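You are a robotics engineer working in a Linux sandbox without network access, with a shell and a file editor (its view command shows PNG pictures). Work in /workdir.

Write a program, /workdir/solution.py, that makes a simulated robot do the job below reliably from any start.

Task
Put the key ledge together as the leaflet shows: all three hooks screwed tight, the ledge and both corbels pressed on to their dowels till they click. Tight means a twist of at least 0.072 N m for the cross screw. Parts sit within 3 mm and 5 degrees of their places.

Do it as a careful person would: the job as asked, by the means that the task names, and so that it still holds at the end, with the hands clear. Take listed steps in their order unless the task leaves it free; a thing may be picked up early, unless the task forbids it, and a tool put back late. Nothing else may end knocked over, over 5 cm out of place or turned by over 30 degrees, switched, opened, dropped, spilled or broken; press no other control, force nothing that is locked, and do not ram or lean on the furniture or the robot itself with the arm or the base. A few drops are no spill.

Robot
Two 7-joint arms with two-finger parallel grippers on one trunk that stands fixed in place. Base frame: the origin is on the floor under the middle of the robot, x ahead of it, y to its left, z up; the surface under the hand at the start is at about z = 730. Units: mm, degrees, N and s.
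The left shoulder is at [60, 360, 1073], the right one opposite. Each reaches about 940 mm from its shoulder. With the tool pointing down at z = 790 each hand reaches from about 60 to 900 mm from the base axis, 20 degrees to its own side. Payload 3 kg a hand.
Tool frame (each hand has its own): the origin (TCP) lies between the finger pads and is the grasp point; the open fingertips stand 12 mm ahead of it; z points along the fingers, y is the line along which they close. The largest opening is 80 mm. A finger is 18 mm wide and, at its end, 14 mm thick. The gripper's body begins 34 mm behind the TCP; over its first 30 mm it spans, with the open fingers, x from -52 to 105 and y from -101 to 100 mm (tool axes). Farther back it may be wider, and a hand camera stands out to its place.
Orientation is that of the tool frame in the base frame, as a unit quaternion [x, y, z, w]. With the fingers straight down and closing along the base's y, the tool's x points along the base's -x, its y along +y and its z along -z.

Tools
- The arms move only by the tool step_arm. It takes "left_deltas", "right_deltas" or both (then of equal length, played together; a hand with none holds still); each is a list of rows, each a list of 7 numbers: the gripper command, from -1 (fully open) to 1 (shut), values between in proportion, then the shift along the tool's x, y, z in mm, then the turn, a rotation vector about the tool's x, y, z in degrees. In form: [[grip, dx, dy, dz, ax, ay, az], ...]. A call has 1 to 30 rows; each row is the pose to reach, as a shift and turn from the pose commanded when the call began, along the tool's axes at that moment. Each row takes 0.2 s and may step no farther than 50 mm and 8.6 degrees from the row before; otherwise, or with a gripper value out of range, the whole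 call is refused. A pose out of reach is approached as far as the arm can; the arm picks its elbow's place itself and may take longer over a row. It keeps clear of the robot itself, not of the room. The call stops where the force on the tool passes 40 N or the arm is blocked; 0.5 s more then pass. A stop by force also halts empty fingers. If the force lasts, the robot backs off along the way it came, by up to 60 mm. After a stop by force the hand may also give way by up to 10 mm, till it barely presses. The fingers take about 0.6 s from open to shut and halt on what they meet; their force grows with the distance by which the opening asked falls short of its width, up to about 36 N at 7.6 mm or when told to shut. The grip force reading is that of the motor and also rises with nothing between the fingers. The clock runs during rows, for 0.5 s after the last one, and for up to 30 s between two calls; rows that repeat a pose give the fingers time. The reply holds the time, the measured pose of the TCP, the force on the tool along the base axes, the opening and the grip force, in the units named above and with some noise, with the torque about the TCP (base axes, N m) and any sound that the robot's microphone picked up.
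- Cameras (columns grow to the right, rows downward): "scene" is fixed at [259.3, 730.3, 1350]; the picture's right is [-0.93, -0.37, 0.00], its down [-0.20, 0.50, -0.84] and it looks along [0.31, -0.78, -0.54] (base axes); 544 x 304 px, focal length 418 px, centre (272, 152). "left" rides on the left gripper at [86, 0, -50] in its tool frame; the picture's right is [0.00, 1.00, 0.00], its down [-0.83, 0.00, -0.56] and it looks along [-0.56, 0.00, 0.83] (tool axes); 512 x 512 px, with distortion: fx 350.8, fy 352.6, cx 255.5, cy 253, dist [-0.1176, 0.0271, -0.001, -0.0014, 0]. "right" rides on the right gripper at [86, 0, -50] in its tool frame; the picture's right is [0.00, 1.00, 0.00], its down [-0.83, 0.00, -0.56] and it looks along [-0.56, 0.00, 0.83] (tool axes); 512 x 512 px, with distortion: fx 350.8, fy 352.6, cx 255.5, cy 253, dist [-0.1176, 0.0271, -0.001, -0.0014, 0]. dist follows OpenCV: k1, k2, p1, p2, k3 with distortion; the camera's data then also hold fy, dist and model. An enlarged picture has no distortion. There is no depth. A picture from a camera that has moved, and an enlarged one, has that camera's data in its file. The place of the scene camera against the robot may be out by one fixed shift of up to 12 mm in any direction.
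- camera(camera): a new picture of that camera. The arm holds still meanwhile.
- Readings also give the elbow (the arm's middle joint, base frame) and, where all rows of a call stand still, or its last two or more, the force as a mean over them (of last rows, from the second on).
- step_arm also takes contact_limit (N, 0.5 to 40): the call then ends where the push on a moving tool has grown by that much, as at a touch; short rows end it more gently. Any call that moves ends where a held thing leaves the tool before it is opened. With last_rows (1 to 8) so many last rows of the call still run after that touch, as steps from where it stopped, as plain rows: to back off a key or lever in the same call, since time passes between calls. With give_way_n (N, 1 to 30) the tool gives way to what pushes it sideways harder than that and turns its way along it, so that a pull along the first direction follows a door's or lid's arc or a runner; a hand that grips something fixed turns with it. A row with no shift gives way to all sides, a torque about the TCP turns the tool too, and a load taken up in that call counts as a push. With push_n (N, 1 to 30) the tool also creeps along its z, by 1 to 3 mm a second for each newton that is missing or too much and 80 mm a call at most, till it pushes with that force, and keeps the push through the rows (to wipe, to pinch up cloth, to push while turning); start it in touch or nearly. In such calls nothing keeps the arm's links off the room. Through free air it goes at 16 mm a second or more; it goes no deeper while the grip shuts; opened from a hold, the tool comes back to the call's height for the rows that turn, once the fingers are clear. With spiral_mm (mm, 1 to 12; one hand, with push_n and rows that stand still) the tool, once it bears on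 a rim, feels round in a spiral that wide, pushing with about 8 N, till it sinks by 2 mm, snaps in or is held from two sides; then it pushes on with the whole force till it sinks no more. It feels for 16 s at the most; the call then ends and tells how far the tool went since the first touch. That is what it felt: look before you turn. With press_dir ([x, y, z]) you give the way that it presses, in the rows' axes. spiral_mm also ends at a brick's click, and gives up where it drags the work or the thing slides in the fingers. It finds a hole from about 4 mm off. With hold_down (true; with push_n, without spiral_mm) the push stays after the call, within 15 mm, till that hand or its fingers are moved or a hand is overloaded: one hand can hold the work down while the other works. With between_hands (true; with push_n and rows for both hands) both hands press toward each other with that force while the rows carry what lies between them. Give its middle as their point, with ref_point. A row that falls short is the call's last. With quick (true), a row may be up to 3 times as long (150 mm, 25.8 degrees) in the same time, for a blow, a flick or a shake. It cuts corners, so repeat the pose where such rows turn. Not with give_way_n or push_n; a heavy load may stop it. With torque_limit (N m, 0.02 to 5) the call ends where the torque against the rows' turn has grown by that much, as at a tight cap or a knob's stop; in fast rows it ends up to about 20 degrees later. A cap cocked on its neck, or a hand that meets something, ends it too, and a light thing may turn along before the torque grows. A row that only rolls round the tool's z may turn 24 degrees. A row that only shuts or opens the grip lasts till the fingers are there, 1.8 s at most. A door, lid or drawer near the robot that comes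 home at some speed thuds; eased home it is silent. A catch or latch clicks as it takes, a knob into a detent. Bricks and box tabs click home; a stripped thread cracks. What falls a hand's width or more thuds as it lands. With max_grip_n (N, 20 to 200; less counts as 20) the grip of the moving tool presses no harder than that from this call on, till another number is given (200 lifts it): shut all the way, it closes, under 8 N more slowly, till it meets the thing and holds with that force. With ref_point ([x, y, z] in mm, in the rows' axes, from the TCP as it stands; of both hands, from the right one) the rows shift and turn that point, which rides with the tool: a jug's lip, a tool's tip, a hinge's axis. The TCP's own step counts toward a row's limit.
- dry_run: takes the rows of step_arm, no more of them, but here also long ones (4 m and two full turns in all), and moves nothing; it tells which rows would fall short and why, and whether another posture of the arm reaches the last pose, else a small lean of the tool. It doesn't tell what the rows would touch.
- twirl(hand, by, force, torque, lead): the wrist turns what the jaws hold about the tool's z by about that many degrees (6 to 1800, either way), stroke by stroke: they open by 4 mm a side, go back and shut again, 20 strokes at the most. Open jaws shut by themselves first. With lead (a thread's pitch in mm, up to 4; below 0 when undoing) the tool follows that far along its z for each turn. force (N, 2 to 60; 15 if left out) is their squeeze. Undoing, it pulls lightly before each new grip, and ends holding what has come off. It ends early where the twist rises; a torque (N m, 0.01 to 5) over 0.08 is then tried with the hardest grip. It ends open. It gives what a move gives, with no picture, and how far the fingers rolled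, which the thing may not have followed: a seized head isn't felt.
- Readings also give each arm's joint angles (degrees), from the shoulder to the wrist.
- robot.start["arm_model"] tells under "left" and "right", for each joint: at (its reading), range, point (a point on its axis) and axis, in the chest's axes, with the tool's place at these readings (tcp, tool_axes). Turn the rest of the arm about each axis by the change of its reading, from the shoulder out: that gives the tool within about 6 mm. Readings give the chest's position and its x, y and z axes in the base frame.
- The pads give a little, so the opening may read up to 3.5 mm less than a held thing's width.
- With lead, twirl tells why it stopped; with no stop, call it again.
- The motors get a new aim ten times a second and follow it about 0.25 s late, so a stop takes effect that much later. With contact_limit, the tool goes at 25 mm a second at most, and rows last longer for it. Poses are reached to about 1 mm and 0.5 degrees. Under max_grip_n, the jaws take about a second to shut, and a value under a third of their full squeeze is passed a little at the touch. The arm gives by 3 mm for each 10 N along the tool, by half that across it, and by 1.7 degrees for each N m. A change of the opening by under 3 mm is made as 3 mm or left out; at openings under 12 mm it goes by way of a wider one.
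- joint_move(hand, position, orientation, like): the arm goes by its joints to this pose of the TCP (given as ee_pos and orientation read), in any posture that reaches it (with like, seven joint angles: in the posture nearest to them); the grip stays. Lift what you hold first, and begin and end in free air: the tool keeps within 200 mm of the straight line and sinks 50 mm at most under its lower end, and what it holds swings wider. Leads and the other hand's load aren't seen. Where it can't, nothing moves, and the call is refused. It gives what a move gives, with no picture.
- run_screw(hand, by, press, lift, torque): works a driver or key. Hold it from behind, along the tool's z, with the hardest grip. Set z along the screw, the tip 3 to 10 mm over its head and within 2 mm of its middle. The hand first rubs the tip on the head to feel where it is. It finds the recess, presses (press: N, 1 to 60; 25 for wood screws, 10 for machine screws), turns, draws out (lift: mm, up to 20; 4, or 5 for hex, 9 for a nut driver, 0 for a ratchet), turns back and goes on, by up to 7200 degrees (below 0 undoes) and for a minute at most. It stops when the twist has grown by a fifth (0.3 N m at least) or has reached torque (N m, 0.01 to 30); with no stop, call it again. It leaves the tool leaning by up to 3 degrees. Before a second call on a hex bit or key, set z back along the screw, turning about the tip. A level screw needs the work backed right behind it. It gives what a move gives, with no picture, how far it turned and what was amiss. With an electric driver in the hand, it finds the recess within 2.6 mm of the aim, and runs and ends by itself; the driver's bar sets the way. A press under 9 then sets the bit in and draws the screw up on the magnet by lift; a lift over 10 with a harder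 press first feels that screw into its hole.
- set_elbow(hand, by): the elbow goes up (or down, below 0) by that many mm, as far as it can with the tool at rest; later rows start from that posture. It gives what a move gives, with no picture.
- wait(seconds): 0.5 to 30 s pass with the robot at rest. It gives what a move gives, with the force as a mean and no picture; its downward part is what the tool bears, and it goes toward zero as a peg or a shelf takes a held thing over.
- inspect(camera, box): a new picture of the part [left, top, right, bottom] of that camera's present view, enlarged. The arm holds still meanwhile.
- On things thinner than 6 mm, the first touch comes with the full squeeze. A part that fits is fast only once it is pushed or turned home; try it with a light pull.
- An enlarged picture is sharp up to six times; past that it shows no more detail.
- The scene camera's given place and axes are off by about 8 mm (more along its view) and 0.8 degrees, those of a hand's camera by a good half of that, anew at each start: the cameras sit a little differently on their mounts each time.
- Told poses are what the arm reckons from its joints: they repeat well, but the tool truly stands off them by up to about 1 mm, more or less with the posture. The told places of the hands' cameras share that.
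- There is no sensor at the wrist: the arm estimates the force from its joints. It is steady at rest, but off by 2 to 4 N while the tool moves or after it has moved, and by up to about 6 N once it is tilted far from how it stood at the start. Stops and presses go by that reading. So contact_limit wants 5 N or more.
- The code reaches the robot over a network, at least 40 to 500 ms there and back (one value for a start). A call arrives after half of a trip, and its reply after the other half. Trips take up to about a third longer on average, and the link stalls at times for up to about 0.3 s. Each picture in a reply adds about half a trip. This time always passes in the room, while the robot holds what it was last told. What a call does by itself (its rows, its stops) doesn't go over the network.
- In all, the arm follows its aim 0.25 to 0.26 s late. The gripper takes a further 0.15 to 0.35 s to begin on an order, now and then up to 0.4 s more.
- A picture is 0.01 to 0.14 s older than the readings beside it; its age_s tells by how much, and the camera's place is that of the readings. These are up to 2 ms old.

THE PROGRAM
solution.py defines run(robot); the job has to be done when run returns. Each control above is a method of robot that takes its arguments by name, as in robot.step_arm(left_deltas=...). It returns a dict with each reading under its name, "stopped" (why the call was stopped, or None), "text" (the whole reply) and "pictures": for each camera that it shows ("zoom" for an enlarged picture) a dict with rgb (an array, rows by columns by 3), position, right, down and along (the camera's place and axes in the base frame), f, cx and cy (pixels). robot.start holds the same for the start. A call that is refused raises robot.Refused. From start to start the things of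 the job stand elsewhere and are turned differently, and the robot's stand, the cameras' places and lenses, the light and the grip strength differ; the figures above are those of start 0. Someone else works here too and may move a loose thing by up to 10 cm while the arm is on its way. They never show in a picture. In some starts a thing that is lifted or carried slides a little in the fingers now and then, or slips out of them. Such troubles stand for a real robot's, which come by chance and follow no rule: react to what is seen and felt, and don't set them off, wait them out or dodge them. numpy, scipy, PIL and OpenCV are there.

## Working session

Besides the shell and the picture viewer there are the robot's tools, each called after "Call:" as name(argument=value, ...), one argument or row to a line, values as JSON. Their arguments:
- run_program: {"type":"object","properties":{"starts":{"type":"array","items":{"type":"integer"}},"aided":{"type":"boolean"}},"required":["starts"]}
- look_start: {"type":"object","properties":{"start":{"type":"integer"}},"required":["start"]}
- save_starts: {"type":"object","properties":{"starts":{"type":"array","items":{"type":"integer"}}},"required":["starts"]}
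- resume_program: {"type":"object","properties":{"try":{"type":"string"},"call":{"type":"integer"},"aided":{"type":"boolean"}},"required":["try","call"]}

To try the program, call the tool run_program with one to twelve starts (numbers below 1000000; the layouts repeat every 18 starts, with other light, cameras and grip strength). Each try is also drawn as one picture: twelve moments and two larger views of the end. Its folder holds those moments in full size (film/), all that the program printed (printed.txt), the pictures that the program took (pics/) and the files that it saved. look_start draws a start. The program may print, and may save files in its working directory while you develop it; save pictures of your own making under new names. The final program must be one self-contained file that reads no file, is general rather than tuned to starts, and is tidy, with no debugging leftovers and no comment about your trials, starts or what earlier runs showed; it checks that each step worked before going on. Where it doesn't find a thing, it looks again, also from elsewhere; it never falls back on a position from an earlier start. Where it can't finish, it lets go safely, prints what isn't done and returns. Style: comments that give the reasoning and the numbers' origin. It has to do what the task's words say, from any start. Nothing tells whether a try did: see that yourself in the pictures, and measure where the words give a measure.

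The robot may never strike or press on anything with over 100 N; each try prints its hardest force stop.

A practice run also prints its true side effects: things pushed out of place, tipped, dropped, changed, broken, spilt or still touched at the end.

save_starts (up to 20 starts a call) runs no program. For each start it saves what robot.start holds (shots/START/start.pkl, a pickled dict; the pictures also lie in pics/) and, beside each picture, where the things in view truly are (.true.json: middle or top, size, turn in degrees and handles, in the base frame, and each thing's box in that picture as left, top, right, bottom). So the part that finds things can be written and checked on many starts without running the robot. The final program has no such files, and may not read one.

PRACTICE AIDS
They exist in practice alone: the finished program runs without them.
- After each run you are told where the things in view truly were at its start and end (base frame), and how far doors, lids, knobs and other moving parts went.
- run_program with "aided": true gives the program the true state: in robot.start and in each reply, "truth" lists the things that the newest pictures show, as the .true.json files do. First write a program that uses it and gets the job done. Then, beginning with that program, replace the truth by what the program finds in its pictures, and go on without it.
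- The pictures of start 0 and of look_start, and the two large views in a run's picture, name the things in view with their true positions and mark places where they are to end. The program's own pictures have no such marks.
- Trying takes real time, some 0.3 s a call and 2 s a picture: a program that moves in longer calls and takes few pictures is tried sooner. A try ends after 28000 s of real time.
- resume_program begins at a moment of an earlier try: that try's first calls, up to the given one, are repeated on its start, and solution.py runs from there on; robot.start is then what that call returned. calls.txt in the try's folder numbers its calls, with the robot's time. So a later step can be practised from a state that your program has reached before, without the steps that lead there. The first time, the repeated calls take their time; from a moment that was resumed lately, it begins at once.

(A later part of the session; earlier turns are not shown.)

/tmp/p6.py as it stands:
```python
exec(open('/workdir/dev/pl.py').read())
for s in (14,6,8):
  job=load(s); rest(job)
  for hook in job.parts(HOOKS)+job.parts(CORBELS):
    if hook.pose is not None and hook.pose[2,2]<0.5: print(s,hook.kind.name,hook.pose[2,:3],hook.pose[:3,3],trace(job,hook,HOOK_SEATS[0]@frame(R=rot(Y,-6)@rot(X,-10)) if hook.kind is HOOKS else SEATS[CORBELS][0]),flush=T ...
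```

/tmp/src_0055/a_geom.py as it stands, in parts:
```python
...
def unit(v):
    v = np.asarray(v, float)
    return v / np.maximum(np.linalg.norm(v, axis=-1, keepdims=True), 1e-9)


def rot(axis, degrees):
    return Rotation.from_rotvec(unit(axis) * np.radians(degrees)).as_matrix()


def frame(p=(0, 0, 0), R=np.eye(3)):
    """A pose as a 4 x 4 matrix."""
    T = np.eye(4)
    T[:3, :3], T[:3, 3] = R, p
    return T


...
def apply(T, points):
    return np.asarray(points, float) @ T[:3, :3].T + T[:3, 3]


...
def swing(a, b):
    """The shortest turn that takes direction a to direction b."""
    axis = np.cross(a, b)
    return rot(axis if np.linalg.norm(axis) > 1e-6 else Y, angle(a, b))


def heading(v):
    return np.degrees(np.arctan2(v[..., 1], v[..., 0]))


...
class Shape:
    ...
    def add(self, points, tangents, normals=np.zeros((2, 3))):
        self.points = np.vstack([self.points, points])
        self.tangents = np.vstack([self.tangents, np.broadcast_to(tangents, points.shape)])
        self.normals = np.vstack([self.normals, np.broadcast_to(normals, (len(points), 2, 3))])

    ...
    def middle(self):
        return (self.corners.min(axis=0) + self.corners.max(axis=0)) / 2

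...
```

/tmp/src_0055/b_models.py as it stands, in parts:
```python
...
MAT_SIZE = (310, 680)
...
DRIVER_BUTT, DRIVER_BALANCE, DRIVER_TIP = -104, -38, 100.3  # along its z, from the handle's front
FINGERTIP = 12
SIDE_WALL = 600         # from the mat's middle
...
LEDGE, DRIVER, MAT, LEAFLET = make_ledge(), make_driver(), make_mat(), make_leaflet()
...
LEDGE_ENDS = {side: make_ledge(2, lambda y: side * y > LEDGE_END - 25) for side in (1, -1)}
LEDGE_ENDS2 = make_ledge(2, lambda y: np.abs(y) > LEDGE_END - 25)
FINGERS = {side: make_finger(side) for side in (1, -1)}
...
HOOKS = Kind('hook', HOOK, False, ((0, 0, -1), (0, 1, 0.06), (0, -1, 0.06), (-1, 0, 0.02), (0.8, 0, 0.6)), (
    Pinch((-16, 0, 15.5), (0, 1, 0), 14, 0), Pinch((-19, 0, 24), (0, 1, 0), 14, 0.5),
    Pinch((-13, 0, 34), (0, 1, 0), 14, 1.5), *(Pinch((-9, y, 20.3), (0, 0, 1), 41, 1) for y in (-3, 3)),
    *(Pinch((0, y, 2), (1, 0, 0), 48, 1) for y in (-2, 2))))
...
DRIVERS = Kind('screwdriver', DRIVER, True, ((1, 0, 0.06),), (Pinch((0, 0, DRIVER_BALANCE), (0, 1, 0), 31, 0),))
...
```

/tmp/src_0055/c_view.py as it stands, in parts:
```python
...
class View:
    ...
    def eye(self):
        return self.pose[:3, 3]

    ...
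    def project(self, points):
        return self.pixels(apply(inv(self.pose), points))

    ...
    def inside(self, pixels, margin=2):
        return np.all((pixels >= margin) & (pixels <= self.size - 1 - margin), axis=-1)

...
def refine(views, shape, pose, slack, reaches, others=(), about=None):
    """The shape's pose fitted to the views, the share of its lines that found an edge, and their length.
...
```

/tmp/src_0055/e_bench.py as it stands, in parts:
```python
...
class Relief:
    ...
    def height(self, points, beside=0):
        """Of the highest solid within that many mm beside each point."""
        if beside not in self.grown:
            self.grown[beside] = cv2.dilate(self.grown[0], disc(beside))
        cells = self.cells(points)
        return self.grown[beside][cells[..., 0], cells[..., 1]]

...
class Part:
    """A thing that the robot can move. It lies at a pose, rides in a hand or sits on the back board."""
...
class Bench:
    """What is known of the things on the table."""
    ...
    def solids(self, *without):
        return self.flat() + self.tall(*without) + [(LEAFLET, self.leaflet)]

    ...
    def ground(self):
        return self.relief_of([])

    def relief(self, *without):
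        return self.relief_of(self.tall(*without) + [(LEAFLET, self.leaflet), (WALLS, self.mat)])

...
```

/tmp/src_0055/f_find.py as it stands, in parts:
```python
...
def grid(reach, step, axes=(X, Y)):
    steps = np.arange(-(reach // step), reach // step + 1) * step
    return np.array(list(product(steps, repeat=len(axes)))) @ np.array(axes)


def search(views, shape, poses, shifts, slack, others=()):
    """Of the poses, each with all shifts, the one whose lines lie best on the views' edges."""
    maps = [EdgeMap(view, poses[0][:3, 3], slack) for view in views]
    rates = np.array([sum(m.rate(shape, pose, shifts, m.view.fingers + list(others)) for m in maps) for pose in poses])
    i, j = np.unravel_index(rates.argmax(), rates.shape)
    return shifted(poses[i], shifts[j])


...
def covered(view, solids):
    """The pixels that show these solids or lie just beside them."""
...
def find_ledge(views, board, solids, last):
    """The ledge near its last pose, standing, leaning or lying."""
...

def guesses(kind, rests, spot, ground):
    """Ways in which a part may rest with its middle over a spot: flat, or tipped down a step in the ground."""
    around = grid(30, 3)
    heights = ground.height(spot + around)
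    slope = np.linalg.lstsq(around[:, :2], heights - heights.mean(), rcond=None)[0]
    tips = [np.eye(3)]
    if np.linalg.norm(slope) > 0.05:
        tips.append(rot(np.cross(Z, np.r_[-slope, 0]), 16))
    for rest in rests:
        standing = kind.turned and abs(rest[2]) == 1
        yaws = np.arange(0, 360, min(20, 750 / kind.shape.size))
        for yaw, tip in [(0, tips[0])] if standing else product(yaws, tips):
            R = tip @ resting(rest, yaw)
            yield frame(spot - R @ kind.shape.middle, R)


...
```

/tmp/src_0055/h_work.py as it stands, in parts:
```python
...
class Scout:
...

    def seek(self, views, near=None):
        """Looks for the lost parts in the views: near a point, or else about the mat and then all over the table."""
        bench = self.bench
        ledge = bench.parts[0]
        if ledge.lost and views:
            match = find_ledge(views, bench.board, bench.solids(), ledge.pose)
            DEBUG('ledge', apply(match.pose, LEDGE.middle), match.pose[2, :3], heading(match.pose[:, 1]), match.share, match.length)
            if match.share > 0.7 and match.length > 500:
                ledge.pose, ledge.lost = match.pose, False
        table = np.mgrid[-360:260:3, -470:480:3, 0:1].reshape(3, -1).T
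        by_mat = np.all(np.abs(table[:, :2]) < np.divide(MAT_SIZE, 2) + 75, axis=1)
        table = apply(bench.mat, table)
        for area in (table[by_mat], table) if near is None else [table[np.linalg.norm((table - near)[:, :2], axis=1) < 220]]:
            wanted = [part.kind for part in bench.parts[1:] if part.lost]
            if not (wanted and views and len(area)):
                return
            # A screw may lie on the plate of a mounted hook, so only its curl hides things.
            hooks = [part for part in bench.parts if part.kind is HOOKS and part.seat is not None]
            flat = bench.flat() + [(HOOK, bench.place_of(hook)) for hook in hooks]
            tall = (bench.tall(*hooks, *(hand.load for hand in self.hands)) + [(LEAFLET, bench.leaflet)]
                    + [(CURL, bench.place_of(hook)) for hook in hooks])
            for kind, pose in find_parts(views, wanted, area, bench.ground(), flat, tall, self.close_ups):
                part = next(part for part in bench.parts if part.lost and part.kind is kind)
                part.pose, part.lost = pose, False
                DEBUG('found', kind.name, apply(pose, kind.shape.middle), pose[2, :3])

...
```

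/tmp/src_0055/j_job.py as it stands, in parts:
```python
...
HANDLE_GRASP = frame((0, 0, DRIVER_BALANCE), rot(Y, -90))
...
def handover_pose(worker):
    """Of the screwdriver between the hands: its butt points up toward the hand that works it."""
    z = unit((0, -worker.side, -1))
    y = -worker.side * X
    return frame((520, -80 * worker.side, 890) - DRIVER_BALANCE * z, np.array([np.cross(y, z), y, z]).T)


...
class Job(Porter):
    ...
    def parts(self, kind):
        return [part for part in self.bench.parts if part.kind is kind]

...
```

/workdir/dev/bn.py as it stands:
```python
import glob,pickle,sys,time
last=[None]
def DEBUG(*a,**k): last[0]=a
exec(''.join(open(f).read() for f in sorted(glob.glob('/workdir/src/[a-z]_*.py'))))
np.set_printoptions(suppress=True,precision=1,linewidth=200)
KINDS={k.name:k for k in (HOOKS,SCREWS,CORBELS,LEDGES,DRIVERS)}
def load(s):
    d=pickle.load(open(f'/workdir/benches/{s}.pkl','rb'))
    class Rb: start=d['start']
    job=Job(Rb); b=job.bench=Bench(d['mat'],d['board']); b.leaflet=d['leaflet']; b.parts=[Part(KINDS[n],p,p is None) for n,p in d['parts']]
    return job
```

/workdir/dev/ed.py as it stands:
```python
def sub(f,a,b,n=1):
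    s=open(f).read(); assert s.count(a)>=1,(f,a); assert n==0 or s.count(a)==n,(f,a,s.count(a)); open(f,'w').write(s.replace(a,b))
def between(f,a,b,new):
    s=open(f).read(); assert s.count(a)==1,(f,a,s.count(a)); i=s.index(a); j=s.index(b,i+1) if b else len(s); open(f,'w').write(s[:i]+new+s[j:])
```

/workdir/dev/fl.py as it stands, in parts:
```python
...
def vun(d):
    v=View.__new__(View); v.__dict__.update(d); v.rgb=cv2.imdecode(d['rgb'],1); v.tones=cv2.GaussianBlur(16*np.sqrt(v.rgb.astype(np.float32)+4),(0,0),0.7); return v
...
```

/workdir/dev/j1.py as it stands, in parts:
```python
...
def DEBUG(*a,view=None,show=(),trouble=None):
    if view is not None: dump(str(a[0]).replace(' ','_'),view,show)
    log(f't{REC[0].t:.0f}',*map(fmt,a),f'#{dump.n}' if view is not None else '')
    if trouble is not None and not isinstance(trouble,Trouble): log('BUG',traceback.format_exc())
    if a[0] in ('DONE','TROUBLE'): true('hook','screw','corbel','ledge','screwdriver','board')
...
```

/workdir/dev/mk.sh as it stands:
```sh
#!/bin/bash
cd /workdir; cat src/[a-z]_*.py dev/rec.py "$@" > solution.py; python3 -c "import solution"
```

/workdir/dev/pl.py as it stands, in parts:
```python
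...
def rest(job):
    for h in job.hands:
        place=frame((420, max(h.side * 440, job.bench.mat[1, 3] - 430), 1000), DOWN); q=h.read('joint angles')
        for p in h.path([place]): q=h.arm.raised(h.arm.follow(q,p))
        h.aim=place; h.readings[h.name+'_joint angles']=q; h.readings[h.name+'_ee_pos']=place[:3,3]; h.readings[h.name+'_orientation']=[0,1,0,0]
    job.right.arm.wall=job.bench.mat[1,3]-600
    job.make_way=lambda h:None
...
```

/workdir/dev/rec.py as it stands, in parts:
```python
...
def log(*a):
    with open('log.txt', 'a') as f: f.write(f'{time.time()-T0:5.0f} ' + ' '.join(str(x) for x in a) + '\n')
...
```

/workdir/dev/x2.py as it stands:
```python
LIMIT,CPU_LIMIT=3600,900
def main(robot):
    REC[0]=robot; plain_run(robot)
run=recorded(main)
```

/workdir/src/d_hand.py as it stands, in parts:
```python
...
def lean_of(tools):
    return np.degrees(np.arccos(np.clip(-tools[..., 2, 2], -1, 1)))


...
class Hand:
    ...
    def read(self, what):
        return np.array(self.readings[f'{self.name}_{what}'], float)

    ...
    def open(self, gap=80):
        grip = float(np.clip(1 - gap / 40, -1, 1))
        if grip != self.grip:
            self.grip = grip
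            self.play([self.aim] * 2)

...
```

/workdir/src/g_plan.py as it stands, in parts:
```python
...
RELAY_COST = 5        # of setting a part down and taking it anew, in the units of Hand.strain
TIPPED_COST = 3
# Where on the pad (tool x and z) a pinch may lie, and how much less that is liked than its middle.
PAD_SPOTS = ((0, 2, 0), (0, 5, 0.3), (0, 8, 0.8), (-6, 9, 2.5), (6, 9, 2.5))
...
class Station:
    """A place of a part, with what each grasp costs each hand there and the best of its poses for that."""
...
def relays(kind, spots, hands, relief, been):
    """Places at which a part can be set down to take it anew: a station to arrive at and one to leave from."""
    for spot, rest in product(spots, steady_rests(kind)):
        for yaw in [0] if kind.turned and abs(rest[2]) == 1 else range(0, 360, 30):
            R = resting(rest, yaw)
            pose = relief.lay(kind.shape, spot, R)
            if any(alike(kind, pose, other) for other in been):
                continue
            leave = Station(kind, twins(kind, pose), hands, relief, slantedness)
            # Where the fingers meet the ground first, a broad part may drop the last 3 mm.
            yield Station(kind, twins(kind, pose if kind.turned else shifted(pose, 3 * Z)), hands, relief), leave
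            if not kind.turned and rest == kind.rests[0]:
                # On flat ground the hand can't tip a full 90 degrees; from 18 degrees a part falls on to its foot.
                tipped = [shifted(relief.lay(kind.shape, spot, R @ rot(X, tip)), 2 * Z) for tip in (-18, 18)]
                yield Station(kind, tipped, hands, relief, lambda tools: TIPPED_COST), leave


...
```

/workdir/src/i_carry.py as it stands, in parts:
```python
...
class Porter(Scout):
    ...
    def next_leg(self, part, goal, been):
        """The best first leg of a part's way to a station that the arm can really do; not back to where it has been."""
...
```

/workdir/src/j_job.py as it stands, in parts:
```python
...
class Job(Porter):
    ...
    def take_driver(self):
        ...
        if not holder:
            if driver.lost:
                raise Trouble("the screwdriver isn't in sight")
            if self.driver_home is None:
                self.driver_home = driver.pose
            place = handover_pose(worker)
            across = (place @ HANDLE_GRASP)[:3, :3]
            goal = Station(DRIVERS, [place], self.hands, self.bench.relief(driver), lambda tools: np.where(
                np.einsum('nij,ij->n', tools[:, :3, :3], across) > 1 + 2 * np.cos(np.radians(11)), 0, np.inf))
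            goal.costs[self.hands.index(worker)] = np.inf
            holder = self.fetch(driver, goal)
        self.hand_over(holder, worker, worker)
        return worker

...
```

```bash
cd /workdir && cat > /tmp/e4.py <<'EOF'
exec(open('dev/ed.py').read())
f='src/g_plan.py'
sub(f,"if not kind.turned and rest == kind.rests[0]:","if kind is HOOKS and rest == kind.rests[0]:")
sub(f,"# On flat ground the hand can't tip a full 90 degrees; from 18 degrees a part falls on to its foot.","# So low over the table the hand can't tip a full 90 degrees; from 18 a hook falls on to its plate.")
sub(f,"yield Station(kind, tipped, hands, relief, lambda tools: TIPPED_COST), leave","yield Station(kind, tipped, hands, relief, lambda tools: 3), leave")
sub(f,"TIPPED_COST = 3\n","")
EOF
python3 /tmp/e4.py; timeout 100 python3 /tmp/p6.py; cat dev/fl.py | head -30; W=250 dev/lg.sh 027 6 | grep -E "TROUBLE|TRUE|classify|found" | cut -c1-420 | tail -30
```

```text
14 hook [ 0.   1.  -0.1] [510.7 186.6 739. ] lw48:23/52@402,-79> rw14:0/12 (12.2s)
6 corbel [-0.  1. -0.] [703.6 208.2 741.7] lw60:60/30@525,16> lw20:0/0 (11.6s)
8 corbel [0. 1. 0.] [809.3 221.4 739.3] lw54:1/0@331,-16> lw60:30/60 (23.6s)
exec(open('/workdir/dev/bn.py').read())
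def vun(d):
    v=View.__new__(View); v.__dict__.update(d); v.rgb=cv2.imdecode(d['rgb'],1); v.tones=cv2.GaussianBlur(16*np.sqrt(v.rgb.astype(np.float32)+4),(0,0),0.7); return v
if '-v' in sys.argv: DEBUG=lambda *a,**k: print(*[round(float(x),2) if isinstance(x,(float,np.floating)) else x for x in a])
if __name__=='__main__':
  out=pickle.load(open(sys.argv[1],'rb')); rng=np.random.default_rng(0)
  for o in out:
    if not o["parts"][0][2] and not (o["t"]>2000 and "rv_" in sys.argv[1]): continue
    views=[vun(d) for d in o['views']]; b=Bench(o['mat'],o['board']); b.leaflet=o['leaflet']
    for n,p,l,s in o['parts']: b.parts.append(Part(KINDS[n],p,l)); b.parts[-1].seat=s
    L=b.parts[0]; L.lost=True; t0=time.time()
    m=find_ledge(views,b.board,b.solids())
    print(round(o['t']),len(views),'found',apply(m.pose,LEDGE.middle),m.pose[2,:3],round(heading(m.pose[:,1]),1),round(m.share,2),m.length,[(t['centre'],t['yaw'],t['tilt']) for t in o['truth'] if t['name']=='ledge'],round(time.time()-t0,1))
t1131 classify [500.64 -150.8 749.87] ['screwdriver 0.34 -205']
t1131 classify [575.73 -99.93 749.86] ['screwdriver 0.34 -196']
t1131 classify [572.66 -138.92 749.86] ['screwdriver 0.35 -178']
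t1131 classify [497.66 -138.79 749.87] ['screwdriver 0.27 -327']
t1131 classify [578.68 -126.94 749.86] ['screwdriver 0.31 -243']
t1221 classify [497.68 -129.79 749.87] ['screwdriver 0.31 -324']
t1221 classify [500.7 -117.8 749.87] ['screwdriver 0.39 -145']
t1221 classify [575.7 -117.93 749.86] ['screwdriver 0.36 -201']
t1221 classify [575.67 -132.93 749.86] ['screwdriver 0.43 -43']
t1240 classify [582.56 -133.31 774.83] ['screwdriver 0.44 -13']
t1240 classify [572.64 -150.92 749.86] ['screwdriver 0.42 -68']
t1240 classify [491.65 -147.78 749.88] ['screwdriver 0.31 -321']
t1240 classify [488.69 -120.78 749.88] ['screwdriver 0.27 -429']
t1240 classify [497.68 -129.79 749.87] ['screwdriver 0.31 -324']
t1240 classify [500.7 -117.8 749.87] ['screwdriver 0.39 -145']
t1240 classify [575.7 -117.93 749.86] ['screwdriver 0.36 -201']
t1240 classify [575.67 -132.93 749.86] ['screwdriver 0.43 -43']
t1267 classify [582.56 -133.31 774.83] ['screwdriver 0.45 5']
t1267 classify [572.64 -150.92 749.86] ['screwdriver 0.42 -68']
t1267 classify [491.65 -147.78 749.88] ['screwdriver 0.31 -321']
t1267 classify [488.69 -120.78 749.88] ['screwdriver 0.27 -429']
t1267 TROUBLE the screwdriver isn't in sight 
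 TRUE hook(619,-134,774)y-91t0 hook(620,-39,774)y-90t0 hook(619,-230,774)y-90t0 screw(633,-39,756)y-155t0 ledge(765,-133,772)y-90t0 screw(632,-134,756)y38t0 corbel(618,155,765)y-104t0 corbel(705,236,740)y-59t90 screw(632,-229,756)y-110t0 screwd(579,-
t1290 classify [500.69 -120.8 749.87] ['screwdriver 0.31 -258']
t1290 classify [500.64 -150.8 749.87] ['screwdriver 0.34 -194']
t1290 classify [572.66 -138.92 749.86] ['screwdriver 0.39 -107']
t1290 classify [575.64 -150.93 749.86] ['screwdriver 0.36 -154']
t1290 classify [500.67 -135.8 749.87] ['screwdriver 0.30 -271']
t1290 classify [578.68 -126.94 749.86] ['screwdriver 0.34 -199']
t1290 classify [575.72 -102.93 749.86] ['screwdriver 0.37 -138']
```

```bash
cd /workdir && cat > /tmp/s1.py <<'EOF'
exec(open('/workdir/dev/fl.py').read().split("if '-v'")[0])
out=pickle.load(open('runs/027_start6/seeks.pkl','rb'))
for i,o in enumerate(out): print(i,round(o['t']),len(o['views']),o['near'],[(n,l) for n,p,l,s in o['parts'] if l],[(t['centre'],t['yaw'],t['tilt']) for t in o['truth'] if t['name']=='screwdriver'])
o=[o for o in out if o['parts'][1][2] and o['near'] is not None][-1]
cv2.imwrite('/tmp/a.png',np.hstack([vun(d).rgb[:,:,::-1] for d in o['views']]))
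EOF
python3 /tmp/s1.py; ls runs | grep -E "^02[4-8]" | tr '\n' ' '; for d in runs/02[4-7]_start*; do [ -f $d/log.txt ] && grep -H -E "found screwdriver|screwdriver isn't in sight" $d/log.txt | head -3 | cut -c1-150; done
```

```text
0 346 3 [582.9 -73.5 752.8] [('screw', True)] []
1 399 3 [ 569.1 -203.4  752.8] [('screw', True)] []
2 450 3 [623.9 -88.3 752.8] [('screw', True)] []
3 700 3 [ 615.1 -134.9  752.8] [('screwdriver', True)] []
4 796 14 None [('screwdriver', True)] []
5 841 3 [ 615.1 -134.9  752.8] [('screwdriver', True)] []
6 932 14 None [('screwdriver', True)] []
7 977 3 [ 615.1 -134.9  752.8] [('screwdriver', True)] []
8 1060 14 None [('screwdriver', True)] []
9 1131 3 [ 615.1 -134.9  752.8] [('screwdriver', True)] []
10 1221 14 None [('screwdriver', True)] []
11 1290 3 [ 615.1 -134.9  752.8] [('screwdriver', True)] []
024_start18 024_start22 024_start23 024_start24 024_start25 024_start26 024_start28 024_start30 024_start31 024_start32 024_start34 024_start35 025_start0 026_start19 026_start20 026_start21 026_start22 026_start23 026_start24 026_start25 026_start26 026_start27 026_start29 026_start32 026_start33 027_start0 027_start1 027_start10 027_start11 027_start14 027_start15 027_start2 027_start3 027_start5 027_start6 027_start8 027_start9 028_start0 028_start1 028_start2 028_start9 runs/024_start18/log.txt: 1519 t1358 found screwdriver [526.6  -49.51 765.42] [-0.98  0.12  0.16] 
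runs/024_start18/log.txt: 1555 t1410 found screwdriver [524.85 -30.   751.76] [-1.   -0.   -0.02] 
runs/024_start18/log.txt: 1647 t1529 found screwdriver [524.8  -65.21 759.62] [-1.    0.    0.04] 
runs/024_start25/log.txt:  650 t627 found screwdriver [474.58 -14.06 744.43] [-0.96 -0.27 -0.03] 
runs/024_start25/log.txt:  699 t688 found screwdriver [474.96 -14.63 744.83] [-0.96 -0.27 -0.02] 
runs/024_start25/log.txt:  728 t729 found screwdriver [530.76  40.46 750.36] [-1.   -0.   -0.05] 
runs/024_start26/log.txt: 1172 t914 found screwdriver [513.98 -64.75 760.33] [-0.96  0.27  0.05] 
runs/024_start26/log.txt: 1307 t1084 found screwdriver [645.05 -99.5  770.33] [-1.    0.   -0.03] 
runs/024_start30/log.txt:  638 t639 found screwdriver [521.21  24.17 750.83] [-1.    0.   -0.06] 
runs/024_start30/log.txt: 1913 t1525 found screwdriver [514.39  41.17 750.45] [-1.    0.   -0.06] 
runs/024_start30/log.txt: 1939 t1571 found screwdriver [517.15  39.01 750.2 ] [-1.    0.   -0.06] 
runs/026_start24/log.txt:  612 t601 found screwdriver [468.77 108.73 742.97] [-1.    0.   -0.04] 
runs/026_start25/log.txt:  721 t752 found screwdriver [348.55   2.19 742.06] [-1.   -0.   -0.05] 
runs/026_start25/log.txt: 2241 t1845 found screwdriver [517.36  33.16 750.32] [-1.   -0.   -0.05] 
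runs/026_start33/log.txt:  515 t492 found screwdriver [ 685.1  -275.86  749.99] [-1.    0.   -0.06] 
runs/027_start0/log.txt:  577 t585 found screwdriver [ 639.06 -324.96  750.87] [-1.   -0.   -0.07] 
runs/027_start0/log.txt:  806 t788 found screwdriver [ 638.72 -324.95  751.23] [-1.   -0.   -0.07] 
runs/027_start0/log.txt: 1014 t1039 found screwdriver [ 639.17 -324.91  750.82] [-1.   -0.   -0.07] 
runs/027_start10/log.txt:  640 t749 found screwdriver [410.78 -82.11 744.33] [-1.   -0.   -0.03] 
runs/027_start14/log.txt:  935 t1075 found screwdriver [ 697.1  -133.68  769.4 ] [-1.   -0.   -0.06] 
runs/027_start6/log.txt:  788 t796 TROUBLE the screwdriver isn't in sight 
runs/027_start6/log.txt:  922 t932 TROUBLE the screwdriver isn't in sight 
runs/027_start6/log.txt: 1063 t1111 TROUBLE the screwdriver isn't in sight 
```

View /tmp/a.png

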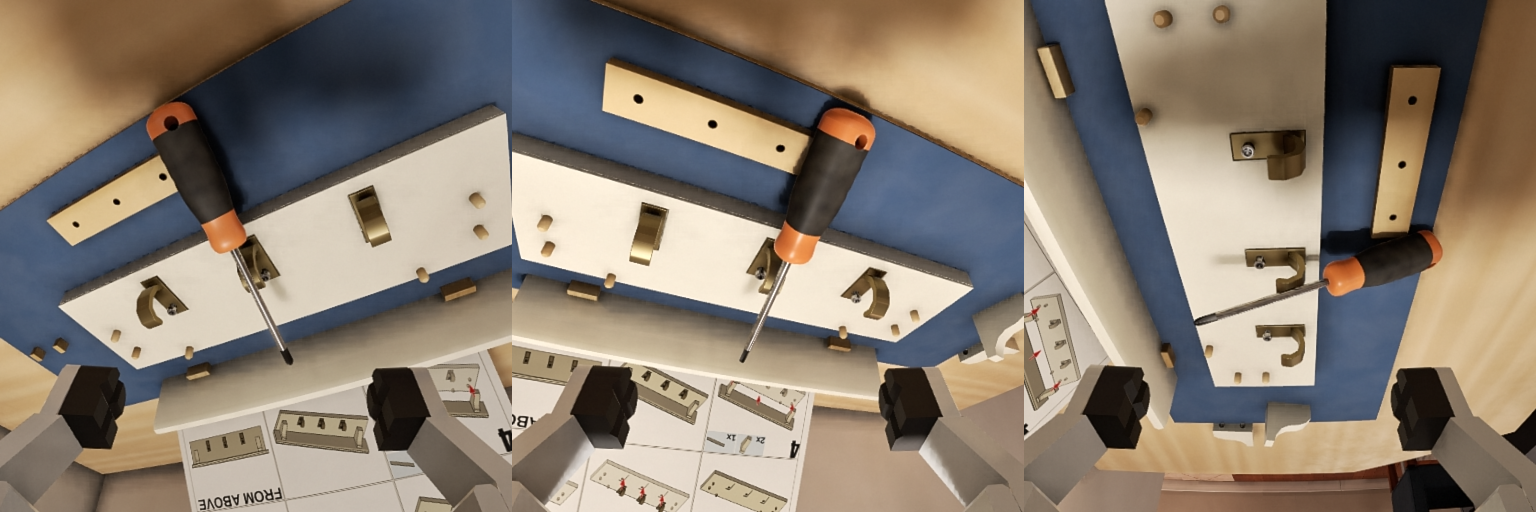

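```bash
cd /workdir && ls runs/*/seeks.pkl | tr '\n' ' '; cat > /tmp/e5.py <<'EOF'
exec(open('dev/ed.py').read())
f='src/f_find.py'
sub(f,"def guesses(",'''def find_driver(views, area, ground, solids):
    """The screwdriver, by the two orange ends of its handle; thus it may also lie propped up on other things."""
    area = area[::2] * (1, 1, 0) + np.outer(ground.height(area[::2]), Z)
    reds = []
    for view in views:
        red, green, _ = cv2.blur(view.rgb, (5, 5)).astype(np.float32).transpose(2, 0, 1)
        reds.append((np.log((red + 10) / (green + 10)), 1 - covered(view, view.fingers + solids[2:])))

    def redness(points):
        """Its mean over the views that show each point; one view alone proves little."""
        total, count = np.zeros((2, len(points)))
        for view, (red, free) in zip(views, reds):
            pixels = view.project(points)
            columns, rows = np.clip(pixels, 0, view.size - 1).astype(int).T
            seen = view.inside(pixels) * free[rows, columns]
            total, count = total + seen * red[rows, columns], count + seen
        return total / (count + 0.7)

    cells = np.vstack([area + height * Z for height in range(12, 80, 8)])
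    first = cells[redness(cells).argmax()]
    ways = unit([rot(Z, yaw) @ rot(Y, pitch) @ X for yaw in range(0, 360, 3) for pitch in range(-45, 46, 3)])
    butt, collar = DRIVER_ORANGE
    second = first + (collar - butt) * ways[(redness(first + (collar - butt) * ways) - redness(first + (collar - butt) / 2 * ways)).argmax()]
    DEBUG('orange', first, second, redness(np.array([first, second])))
    poses = [frame(a, swing(Z, b - a)) @ frame(-butt * Z) for a, b in ((first, second), (second, first))]
    poses = [search(views, DRIVER, [pose @ frame(R=rot(axis, turn)) for axis in (X, Y) for turn in (0, -4, 4)], grid(9, 3, np.eye(3)), 3, solids) for pose in poses]
    return max((refine(views, DRIVER, pose, [3, 3, 3, 4, 4, 4], (4, 3, 2, 1.5, 1, 1), solids) for pose in poses), key=worth)


def guesses(''')
sub('src/b_models.py',"FINGERTIP = 12","DRIVER_ORANGE = (-95, -13)  # the middles of the handle's orange ends\nFINGERTIP = 12")
EOF
python3 /tmp/e5.py; cat > dev/fd.py <<'EOF'
exec(open('/workdir/dev/fl.py').read().split("if '-v'")[0])
for fn in sorted(glob.glob('runs/*/seeks.pkl'))[int(sys.argv[1])::2]:
  out=pickle.load(open(fn,'rb')); seen=set()
  for o in out:
    n,pose,lost,_=o['parts'][1]
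    key=(lost,len(o['views']),tuple(np.round(pose[:3,3]/20)))
    if key in seen or not o['views'] or (not lost and (len(o['views'])<10 or any(not k[0] for k in seen))): continue
    seen.add(key)
    views=[vun(d) for d in o['views']]; b=Bench(o['mat'],o['board']); b.leaflet=o['leaflet']
    for n,p,l,s in o['parts']: b.parts.append(Part(KINDS[n],p,l)); b.parts[-1].seat=s
    D=b.parts[1]; D.lost=True; t0=time.time()
    table=apply(b.mat,np.mgrid[-360:260:3, -470:480:3, 0:1].reshape(3, -1).T)
    if o['near'] is not None: table=table[np.linalg.norm((table - o['near'])[:, :2], axis=1) < 220]
    m=find_driver(views,table,b.ground(),b.solids())
    print(fn[5:-10],round(o['t']),len(views),'lost' if lost else apply(pose,DRIVER.middle),'found',apply(m.pose,DRIVER.middle),np.round(m.pose[:3,2]*10),round(m.share,2),round(m.length),last[0][3]*100,round(time.time()-t0,1),flush=True)
EOF
timeout 280 python3 dev/fd.py 0 > /tmp/o0 2>&1 & timeout 280 python3 dev/fd.py 1 > /tmp/o1 2>&1; wait; cat /tmp/o0 /tmp/o1
```

```text
runs/027_start0/seeks.pkl runs/027_start1/seeks.pkl runs/027_start10/seeks.pkl runs/027_start11/seeks.pkl runs/027_start14/seeks.pkl runs/027_start15/seeks.pkl runs/027_start2/seeks.pkl runs/027_start3/seeks.pkl runs/027_start5/seeks.pkl runs/027_start6/seeks.pkl runs/027_start8/seeks.pkl runs/027_start9/seeks.pkl runs/028_start0/seeks.pkl runs/028_start1/seeks.pkl runs/028_start2/seeks.pkl runs/028_start9/seeks.pkl 027_start0 464 14 [ 638.  -324.8  751.5] found [ 638.7 -324.2  749.5] [10. -0. -0.] 0.67 4257 [66.8 53.4] 2.6
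027_start0 519 6 lost found [555.9 -83.2 778.9] [-7.  6.  3.] 0.2 624 [24.6 12.7] 0.8
027_start0 565 3 lost found [ 638.4 -324.   751.3] [10. -0. -1.] 0.7 1800 [61.1 52.6] 0.6
027_start10 737 3 lost found [410.6 -82.5 743.2] [10.  0. -0.] 0.66 1824 [56.1 50.6] 0.6
027_start14 1075 3 lost found [ 697.1 -133.7  769.5] [10.  0. -1.] 0.75 1839 [57.4 50.8] 0.5
027_start1 623 14 [ 690.1 -223.3  749.7] found [ 690.5 -217.9  749.8] [10.  2.  0.] 0.36 3423 [68.9 51.7] 2.5
027_start6 700 3 lost found [ 577.9 -128.3  779.9] [10.  1.  3.] 0.4 1800 [58.5 47.1] 0.7
027_start6 796 14 lost found [ 578.8 -134.1  785.8] [ 9. -0.  4.] 0.68 5613 [64.8 66.7] 2.8
027_start9 617 14 [ 739.3 -373.3  749.8] found [ 739.4 -373.8  749.9] [10. -0. -0.] 0.6 4215 [63.2 52.5] 1.9
```

```bash
cd /workdir && cat > /tmp/e6.py <<'EOF'
exec(open('dev/ed.py').read())
f='src/f_find.py'
between(f,"def find_driver(","def guesses(",'''def find_driver(views, area, ground, solids):
    """The screwdriver, by the two orange ends of its handle; thus it may also lie propped up on other things."""
    reds = []
    for view in views:
        red, green, _ = view.rgb.astype(np.float32).transpose(2, 0, 1)
        # Blurred by a third of its size, an end is reddest in its middle.
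        reds.append((cv2.GaussianBlur(np.log((red + 10) / (green + 10)), (0, 0), 6), 1 - covered(view, view.fingers + solids[2:])))

    def redness(points):
        """Its mean over the views that show each point; one view alone proves little."""
        total, count = np.zeros((2, len(points)))
        for view, (red, free) in zip(views, reds):
            pixels = view.project(points)
            columns, rows = np.clip(pixels, 0, view.size - 1).astype(int).T
            seen = view.inside(pixels) * free[rows, columns]
            total, count = total + seen * red[rows, columns], count + seen
        return total / (count + 0.7)

    def reddest(points):
        return points[redness(points).argmax()]

    area = area[::2] * (1, 1, 0) + np.outer(ground.height(area[::2]), Z)
    first = reddest(reddest(np.vstack([area + height * Z for height in range(12, 80, 8)])) + grid(8, 2, np.eye(3)))
    butt, collar = DRIVER_ORANGE
    around = grid(collar - butt + 10, 3, np.eye(3))
    second = reddest(first + around[np.abs(np.linalg.norm(around, axis=1) - (collar - butt)) < 10])
    DEBUG('orange', first, second, redness(np.array([first, second])))
    poses = [frame((first + second) / 2, swing(Z, way)) @ frame(-(butt + collar) / 2 * Z) for way in (second - first, first - second)]
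    turns = [frame(R=rot(X, a) @ rot(Y, b)) for a, b in product((0, -4, 4), repeat=2)]
    poses = [search(views, DRIVER, [pose @ turn for turn in turns], grid(6, 3, np.eye(3)), 3, solids) for pose in poses]
    return max((refine(views, DRIVER, pose, [3, 3, 3, 4, 4, 4], (4, 3, 2, 1.5, 1, 1), solids) for pose in poses), key=worth)


''')
EOF
python3 /tmp/e6.py; sed -i 's/if key in seen or not o\[.views.\] or .*: continue/if not o["views"] or (not lost and len(o["views"])<10) or (key in seen and not lost): continue/' dev/fd.py; timeout 280 python3 dev/fd.py 0 > /tmp/o0 2>&1 & cd /workdir; timeout 280 python3 dev/fd.py 1 > /tmp/o1 2>&1; wait; cat /tmp/o0 /tmp/o1
```

```text
027_start0 464 14 [ 638.  -324.8  751.5] found [ 638.5 -324.3  750.1] [10. -0. -1.] 0.64 4350 [49.9 42.3] 3.2
027_start0 519 6 lost found [901.4 114.  766.3] [ -2. -10.   1.] 0.15 1512 [17.2 17.1] 1.2
027_start0 565 3 lost found [ 638.5 -323.7  750.8] [10. -0. -1.] 0.68 1809 [55.6 42.7] 1.1
027_start0 727 6 lost found [900.9 127.7 765.7] [ -3. -10.   1.] 0.14 1635 [17.1 17.1] 1.4
027_start0 770 3 lost found [ 638.4 -324.2  751.5] [10. -0. -1.] 0.73 1794 [55.5 43.3] 1.0
027_start0 961 6 lost found [900.7 125.3 766.5] [-3. -9.  1.] 0.12 1614 [17.  17.1] 1.5
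027_start0 999 3 lost found [ 638.6 -324.2  751.5] [10. -0. -1.] 0.74 1794 [55.2 42.9] 0.8
027_start10 737 3 lost found [410.4 -83.1 743.5] [10.  0. -0.] 0.55 1848 [46.3 40.9] 0.9
027_start14 1075 3 lost found [ 697.1 -133.7  769.4] [10.  0. -1.] 0.76 1869 [50.8 43.5] 0.8
027_start1 623 14 [ 690.1 -223.3  749.7] found [ 690.3 -223.1  749.5] [10. -0. -1.] 0.76 3681 [53.2 44.4] 2.9
027_start6 700 3 lost found [ 578.6 -134.8  786.3] [ 9. -0.  4.] 0.66 1836 [49.2 40.6] 0.9
027_start6 796 14 lost found [ 578.7 -134.2  786. ] [ 9. -0.  4.] 0.71 5649 [47.4 47.1] 3.5
027_start6 841 3 lost found [ 579.2 -134.5  785.8] [ 9. -0.  4.] 0.75 1842 [50.1 40.6] 0.9
027_start6 932 14 lost found [ 578.6 -134.6  786.1] [ 9. -0.  4.] 0.69 6204 [48.6 45.4] 3.9
027_start6 977 3 lost found [ 579.2 -134.1  785.8] [ 9. -0.  4.] 0.77 1839 [50.2 40.8] 0.6
027_start6 1060 14 lost found [ 578.6 -134.2  785.8] [ 9. -0.  4.] 0.73 5196 [51.  44.8] 2.4
027_start6 1131 3 lost found [ 579.2 -134.4  785.8] [ 9. -0.  4.] 0.76 1836 [50.3 41.5] 0.6
027_start6 1221 14 lost found [ 578.9 -134.2  785.9] [ 9. -0.  4.] 0.72 5448 [47.8 47.5] 2.6
027_start6 1290 3 lost found [ 579.1 -134.3  785.7] [ 9. -0.  4.] 0.73 1842 [49.6 40.8] 0.6
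027_start9 617 14 [ 739.3 -373.3  749.8] found [ 739.4 -374.5  747.8] [10. -0. -1.] 0.65 4278 [47.5 44.3] 2.5
```

```bash
cd /workdir && cat > /tmp/e7.py <<'EOF'
exec(open('dev/ed.py').read())
f='src/h_work.py'
between(f,"    def seek(self","            # A screw may lie on the plate",'''    def seek(self, views, near=None):
        """Looks for the lost parts in the views: near a point, or else about the mat and then all over the table."""
        bench = self.bench
        ledge, driver, *small = bench.parts
        table = np.mgrid[-360:260:3, -470:480:3, 0:1].reshape(3, -1).T
        by_mat = np.all(np.abs(table[:, :2]) < np.divide(MAT_SIZE, 2) + 75, axis=1)
        table = apply(bench.mat, table)
        areas = [table[by_mat], table] if near is None else [table[np.linalg.norm((table - near)[:, :2], axis=1) < 220]]
        if not views or not len(areas[0]):
            return
        if driver.lost:
            match = find_driver(views, areas[-1], bench.ground(), bench.solids())
            DEBUG('driver', apply(match.pose, DRIVER.middle), match.pose[:3, 2], match.share, match.length)
            if match.share > 0.45 and match.length > 600:
                driver.pose, driver.lost = match.pose, False
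        if ledge.lost:
            match = find_ledge(views, bench.board, bench.solids(), ledge.pose)
            DEBUG('ledge', apply(match.pose, LEDGE.middle), match.pose[2, :3], heading(match.pose[:, 1]), match.share, match.length)
            if match.share > 0.7 and match.length > 500:
                ledge.pose, ledge.lost = match.pose, False
        for area in areas:
            wanted = [part.kind for part in small if part.lost]
            if not wanted:
                return
''')
sub('src/f_find.py',"LEDGE_ENDS2","LEDGE_BOTH_ENDS"); sub('src/b_models.py',"LEDGE_ENDS2","LEDGE_BOTH_ENDS")
EOF
python3 /tmp/e7.py; cat > /tmp/p7.py <<'EOF'
exec(open('/workdir/dev/pl.py').read()); exec(open('/workdir/dev/fl.py').read().split("if '-v'")[0].split('\n',1)[1])
o=pickle.load(open('runs/027_start6/seeks.pkl','rb'))[5]
job=load(6); b=job.bench=Bench(o['mat'],o['board']); b.leaflet=o['leaflet']; rest(job)
for n,p,l,s in o['parts']: b.parts.append(Part(KINDS[n],p,l)); b.parts[-1].seat=s
job.seek([vun(d) for d in o['views']],o['near']); D=b.parts[1]; print(D.lost,D.pose)
for worker in job.hands:
    place = handover_pose(worker); across = (place @ HANDLE_GRASP)[:3, :3]
    goal = Station(DRIVERS, [place], job.hands, b.relief(D), lambda tools: np.where(np.einsum('nij,ij->n', tools[:, :3, :3], across) > 1 + 2 * np.cos(np.radians(11)), 0, np.inf))
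    goal.costs[job.hands.index(worker)] = np.inf
    leg=job.next_leg(D,goal,[D.pose]); print(worker.name,leg.hand.name,leg.last,leg.spare,lean_of(leg.source@leg.grasp),leg.target[:3,3])
EOF
timeout 100 python3 /tmp/p7.py; cat dev/fk.sh
```

```text
False [[   0.4    0.     0.9  580.9]
 [  -0.     1.    -0.  -134.5]
 [  -0.9   -0.     0.4  786.5]
 [   0.     0.     0.     1. ]]
left right True 6 26.947850136211567 [ 520.  -106.9  863.1]
right left True 6 31.947850136211567 [520.  106.9 863.1]
#!/bin/bash
# fk.sh "0" "6 3" ... : two at a time
export OMP_NUM_THREADS=1 OPENBLAS_NUM_THREADS=1
printf '%s\n' "$@" | xargs -P2 -I{} sh -c 'timeout 540 python3 /workdir/dev/fake.py {} 2>&1 | grep -v "^Trouble" | tail -14 | cut -c1-330'
```

```bash
cd /workdir && timeout 500 dev/fk.sh "0" "14" ; dev/mk.sh dev/j1.py dev/x2.py
```

```text
   17 t115 TROUBLE the hands can't get at the ledge's ends 
   27 t222 TROUBLE the ledge doesn't stand up 
   38 end; robot time 322.3 cpu 38

                 ~~~~~~~~~~~~~~^^^^^^^^^^^^
  File "/workdir/solution.py", line 2028, in next_part
    raise Trouble(f'no loose {kind.name} is in sight')
solution.Trouble: no loose ledge is in sight

14 FAKE END [('l', [120.0, 0.0, 0.0]), ('s', [-4.0, -290.0, 12.0]), ('h', [-164.0, 27.0, 0.0]), ('h', [-92.0, 299.0, 0.0]), ('h', [-184.0, 171.0, 1.0]), ('s', [-94.0, 25.0, 0.0]), ('s', [-135.0, 168.0, 0.0]), ('s', [-170.0, -190.0, -8.0]), ('c', [5.0, 329.0, 0.0]), ('c', [83.0, 334.0, 0.0])]
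   22 t190 TROUBLE the ledge doesn't stand up 
   33 t293 TROUBLE the hands can't get at the ledge's ends 
   44 end; robot time 395.9 cpu 43

                 ~~~~~~~~~~~~~~^^^^^^^^^^^^
  File "/workdir/solution.py", line 2028, in next_part
    raise Trouble(f'no loose {kind.name} is in sight')
solution.Trouble: no loose ledge is in sight

0 FAKE END [('l', [120.0, 0.0, 0.0]), ('s', [-4.0, -290.0, 12.0]), ('h', [-167.0, 129.0, 0.0]), ('h', [-141.0, 254.0, 0.0]), ('h', [-146.0, 81.0, 0.0]), ('s', [-51.0, 287.0, 0.0]), ('s', [-91.0, -29.0, 0.0]), ('s', [-151.0, -128.0, 0.0]), ('c', [56.0, 265.0, 0.0]), ('c', [98.0, 326.0, 0.0])]
```

```bash
cd /workdir && timeout 560 dev/fk.sh "0" "14"
```

```text
   46 end; robot time 1070.6 cpu 46
The key ledge is put together.
0 FAKE END [('l', [50.0, 1.0, 32.0]), ('s', [-4.0, -291.0, 14.0]), ('h', [-24.0, 0.0, 16.0]), ('h', [-24.0, 95.0, 16.0]), ('h', [-24.0, -95.0, 16.0]), ('s', [-11.0, 95.0, 2.0]), ('s', [-11.0, -0.0, 2.0]), ('s', [-11.0, -95.0, 2.0]), ('c', [12.0, -173.0, 19.0]), ('c', [14.0, 171.0, 19.0])]
   32 t224 TROUBLE the hook doesn't sit in the hand as it should 
   33 t276 TROUBLE the fingers didn't get the hook 
   67 t580 TROUBLE no loose hook is in sight 
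   92 t842 TROUBLE the hook doesn't sit in the hand as it should 
   94 t902 TROUBLE the fingers didn't get the hook 
  129 t1184 TROUBLE no loose hook is in sight 
  153 t1404 TROUBLE the hook isn't where it was 
  185 t1685 TROUBLE no loose hook is in sight 
  216 t1954 TROUBLE no loose hook is in sight 
  242 t2224 TROUBLE the hook doesn't sit in the hand as it should 
  242 end; robot time 2248.0 cpu 241
Not done: set 1 hook(s) into the pockets; put 3 screw(s) in; tighten 3 screw(s); press 2 corbel(s) on; press the ledge on.
14 FAKE END [('l', [120.0, 0.0, 0.0]), ('s', [-4.0, -290.0, 12.0]), ('h', [-24.0, 0.0, 16.0]), ('h', [-24.0, 95.0, 16.0]), ('h', [-294.0, -22.0, -5.0]), ('s', [-94.0, 25.0, 0.0]), ('s', [-135.0, 168.0, 0.0]), ('s', [-170.0, -190.0, -8.0]), ('c', [5.0, 329.0, 0.0]), ('c', [83.0, 334.0, 0.0])]
```

```bash
cd /workdir && grep -v "^ *[0-9]*   \[" /tmp/fake_start14/log.txt | grep -vE "elbow|now|classify" | cut -c1-220 | sed -n 10,60p; grep -n "def \|class " dev/fake.py
```

```text
   17 t115 found corbel [699.54 344.67 765.09] [-0.01 -0.01  1.  ] 
   17 t115 DONE set 3 hook(s) into the pockets 
   18 t115 leg left True 6 14 0.39 11.65 [-16.    0.   20.5] 
   18 t126 sight hook [-0.6  -0.38  0.03] [ 0.43 -0.19 -2.89] 1.00 #1
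   18 t133 gripped left 13.52 14 [ 0.  0. -0.] lean 0.00 [0. 0. 0.] 
   18 t138 board [0.39 0.37 0.64] 0.09 0.93 672.00 
   18 t139 load hook [0.02 0.05 0.02] [-0.07  0.16 -0.09] 0.92 13.52 #2
   18 t141 board [ 0.05  0.05 -0.04] 0.09 0.92 1056.00 
   18 t141 load hook [0. 0. 0.] [-0.01 -0.   -0.02] 0.92 13.52 #3
   18 t149 lowered [0. 0. 6.] [ 0.    0.   -0.58] [0. 0. 0.] 
   18    FAKE dropped hook [-24.  95.  16.] [0. 0. 1.]
   19 t154 board [-0.06  0.04  0.06] 0.13 0.90 668.00 
   19 t159 board [-0.25 -0.08 -0.18] 0.06 0.90 916.00 
   19 t159 misfit hook [ 0.25  0.08 -0.36] [-0.27 -0.02  0.17] 0.99 #4
   19 t159 DONE set 2 hook(s) into the pockets 
   31 t159 leg left False 6 48 23.34 52.00 [ 0.   -8.41 10.72] 
   31 t166 sight hook [ 0.33 -1.59 -0.54] [-1.46  0.2  -1.66] 1.00 #5
   31 t172 gripped left 47.51 48 [-0. -0. -0.] lean 23.43 [0. 0. 0.] 
   31 t181 load hook [-0.13 -0.02  0.06] [-0.02 -0.14 -0.29] 0.99 47.51 #6
   31 t189 put hook [-0.   -0.   -2.04] [0. 0. 0.] 
   31    FAKE dropped hook [-293.85  -21.16   -4.98] [-0.01 -0.31  0.95]
   31 t192 leg right True 6 14 0.00 11.56 [-19.   0.  29.] 
   32 t211 sight hook [-3.33 -3.9   1.03] [-2.34  1.23 -1.99] 0.73 #7
   32 t218 gripped right 17.26 14 [-0. -0.  0.] lean 0.00 [0. 0. 0.] 
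   32 t224 board [-0.1  -0.27 -0.12] -0.17 0.92 620.00 
   32 t224 load hook [ 0.12  0.33 -0.47] [-0.81  0.82 -0.05] 0.56 17.26 #8
   32 t224 TROUBLE the hook doesn't sit in the hand as it should 
   32 t237 put hook [0. 0. 0.] [0. 0. 0.] 
   32    FAKE dropped hook [-293.85  -21.16   -4.98] [-0.01 -0.31  0.95]
   32 t255 board [ 0.27 -0.71 -0.41] 0.02 0.82 2120.00 
   32 t255 review ledge [814.01  16.49 737.59] 0.92 632.00 
   32 t255 review screwdriver [ 690.13 -273.7   749.72] 0.91 591.00 
   32 t255 review hook [401.47  -2.2  730.14] 0.54 1204.00 
   32 t255 review hook [532.44  43.99 738.1 ] 0.64 1076.00 
   32 t255 review screw [600.96  41.88 738.07] 0.69 106.80 
   33 t255 review screw [560.27 185.06 738.01] 0.65 325.20 
   33 t255 review screw [ 524.83 -173.18  730.33] 0.50 171.60 
   33 t255 review corbel [777.62 351.9  739.19] 0.78 460.00 
   33 t255 review corbel [699.63 344.87 738.09] 0.80 440.00 
   33 t255 leg left True 6 14 0.00 11.66 [-16.    0.   20.5] 
   33 t270 sight hook [-0.52 -0.43  0.63] [-1.07  0.89  0.92] 0.62 #9
   33 t276 gripped left 21.82 14 [0. 0. 0.] lean 0.00 [0. 0. 0.] 
   33 t276 TROUBLE the fingers didn't get the hook 
   33    FAKE dropped hook [-293.85  -21.16   -4.98] [-0.01 -0.31  0.95]
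   34 t301 board [-0.77 -0.94  0.58] -0.18 0.87 2180.00 
   34 t301 review ledge [814.01  16.49 737.59] 0.95 680.00 
   34 t301 review screwdriver [ 690.13 -273.7   749.72] 0.91 486.00 
   34 t301 review hook [532.44  43.99 738.1 ] 0.65 1138.00 
   34 t301 review screw [600.96  41.88 738.07] 0.69 183.60 
   34 t301 review screw [560.27 185.06 738.01] 0.66 325.20 
   34 t301 review screw [ 524.83 -173.18  730.33] 0.52 171.60 
8:def truth(s):
15:class Fake:
16:    class Refused(Exception): pass
17:    def __init__(f):
28:    def reply(f,stopped=None,pictures={},text=''):
32:    def floor(f,th):
38:    def drop(f,h,scatter=False):
46:    def step_arm(f,contact_limit=None,push_n=None,**kw):
76:    def set_elbow(f,hand,by): h=f.h[hand]; h.q=h.arm.raised(h.q); f.t+=1.5; return f.reply()
77:    def joint_move(f,hand,position,orientation,like):
81:    def wait(f,seconds): f.t+=seconds; return f.reply()
82:    def run_screw(f,hand,**kw):
86:    def camera(f,camera,box=None):
100:    def inspect(f,camera,box): return f.camera(camera,box)
```

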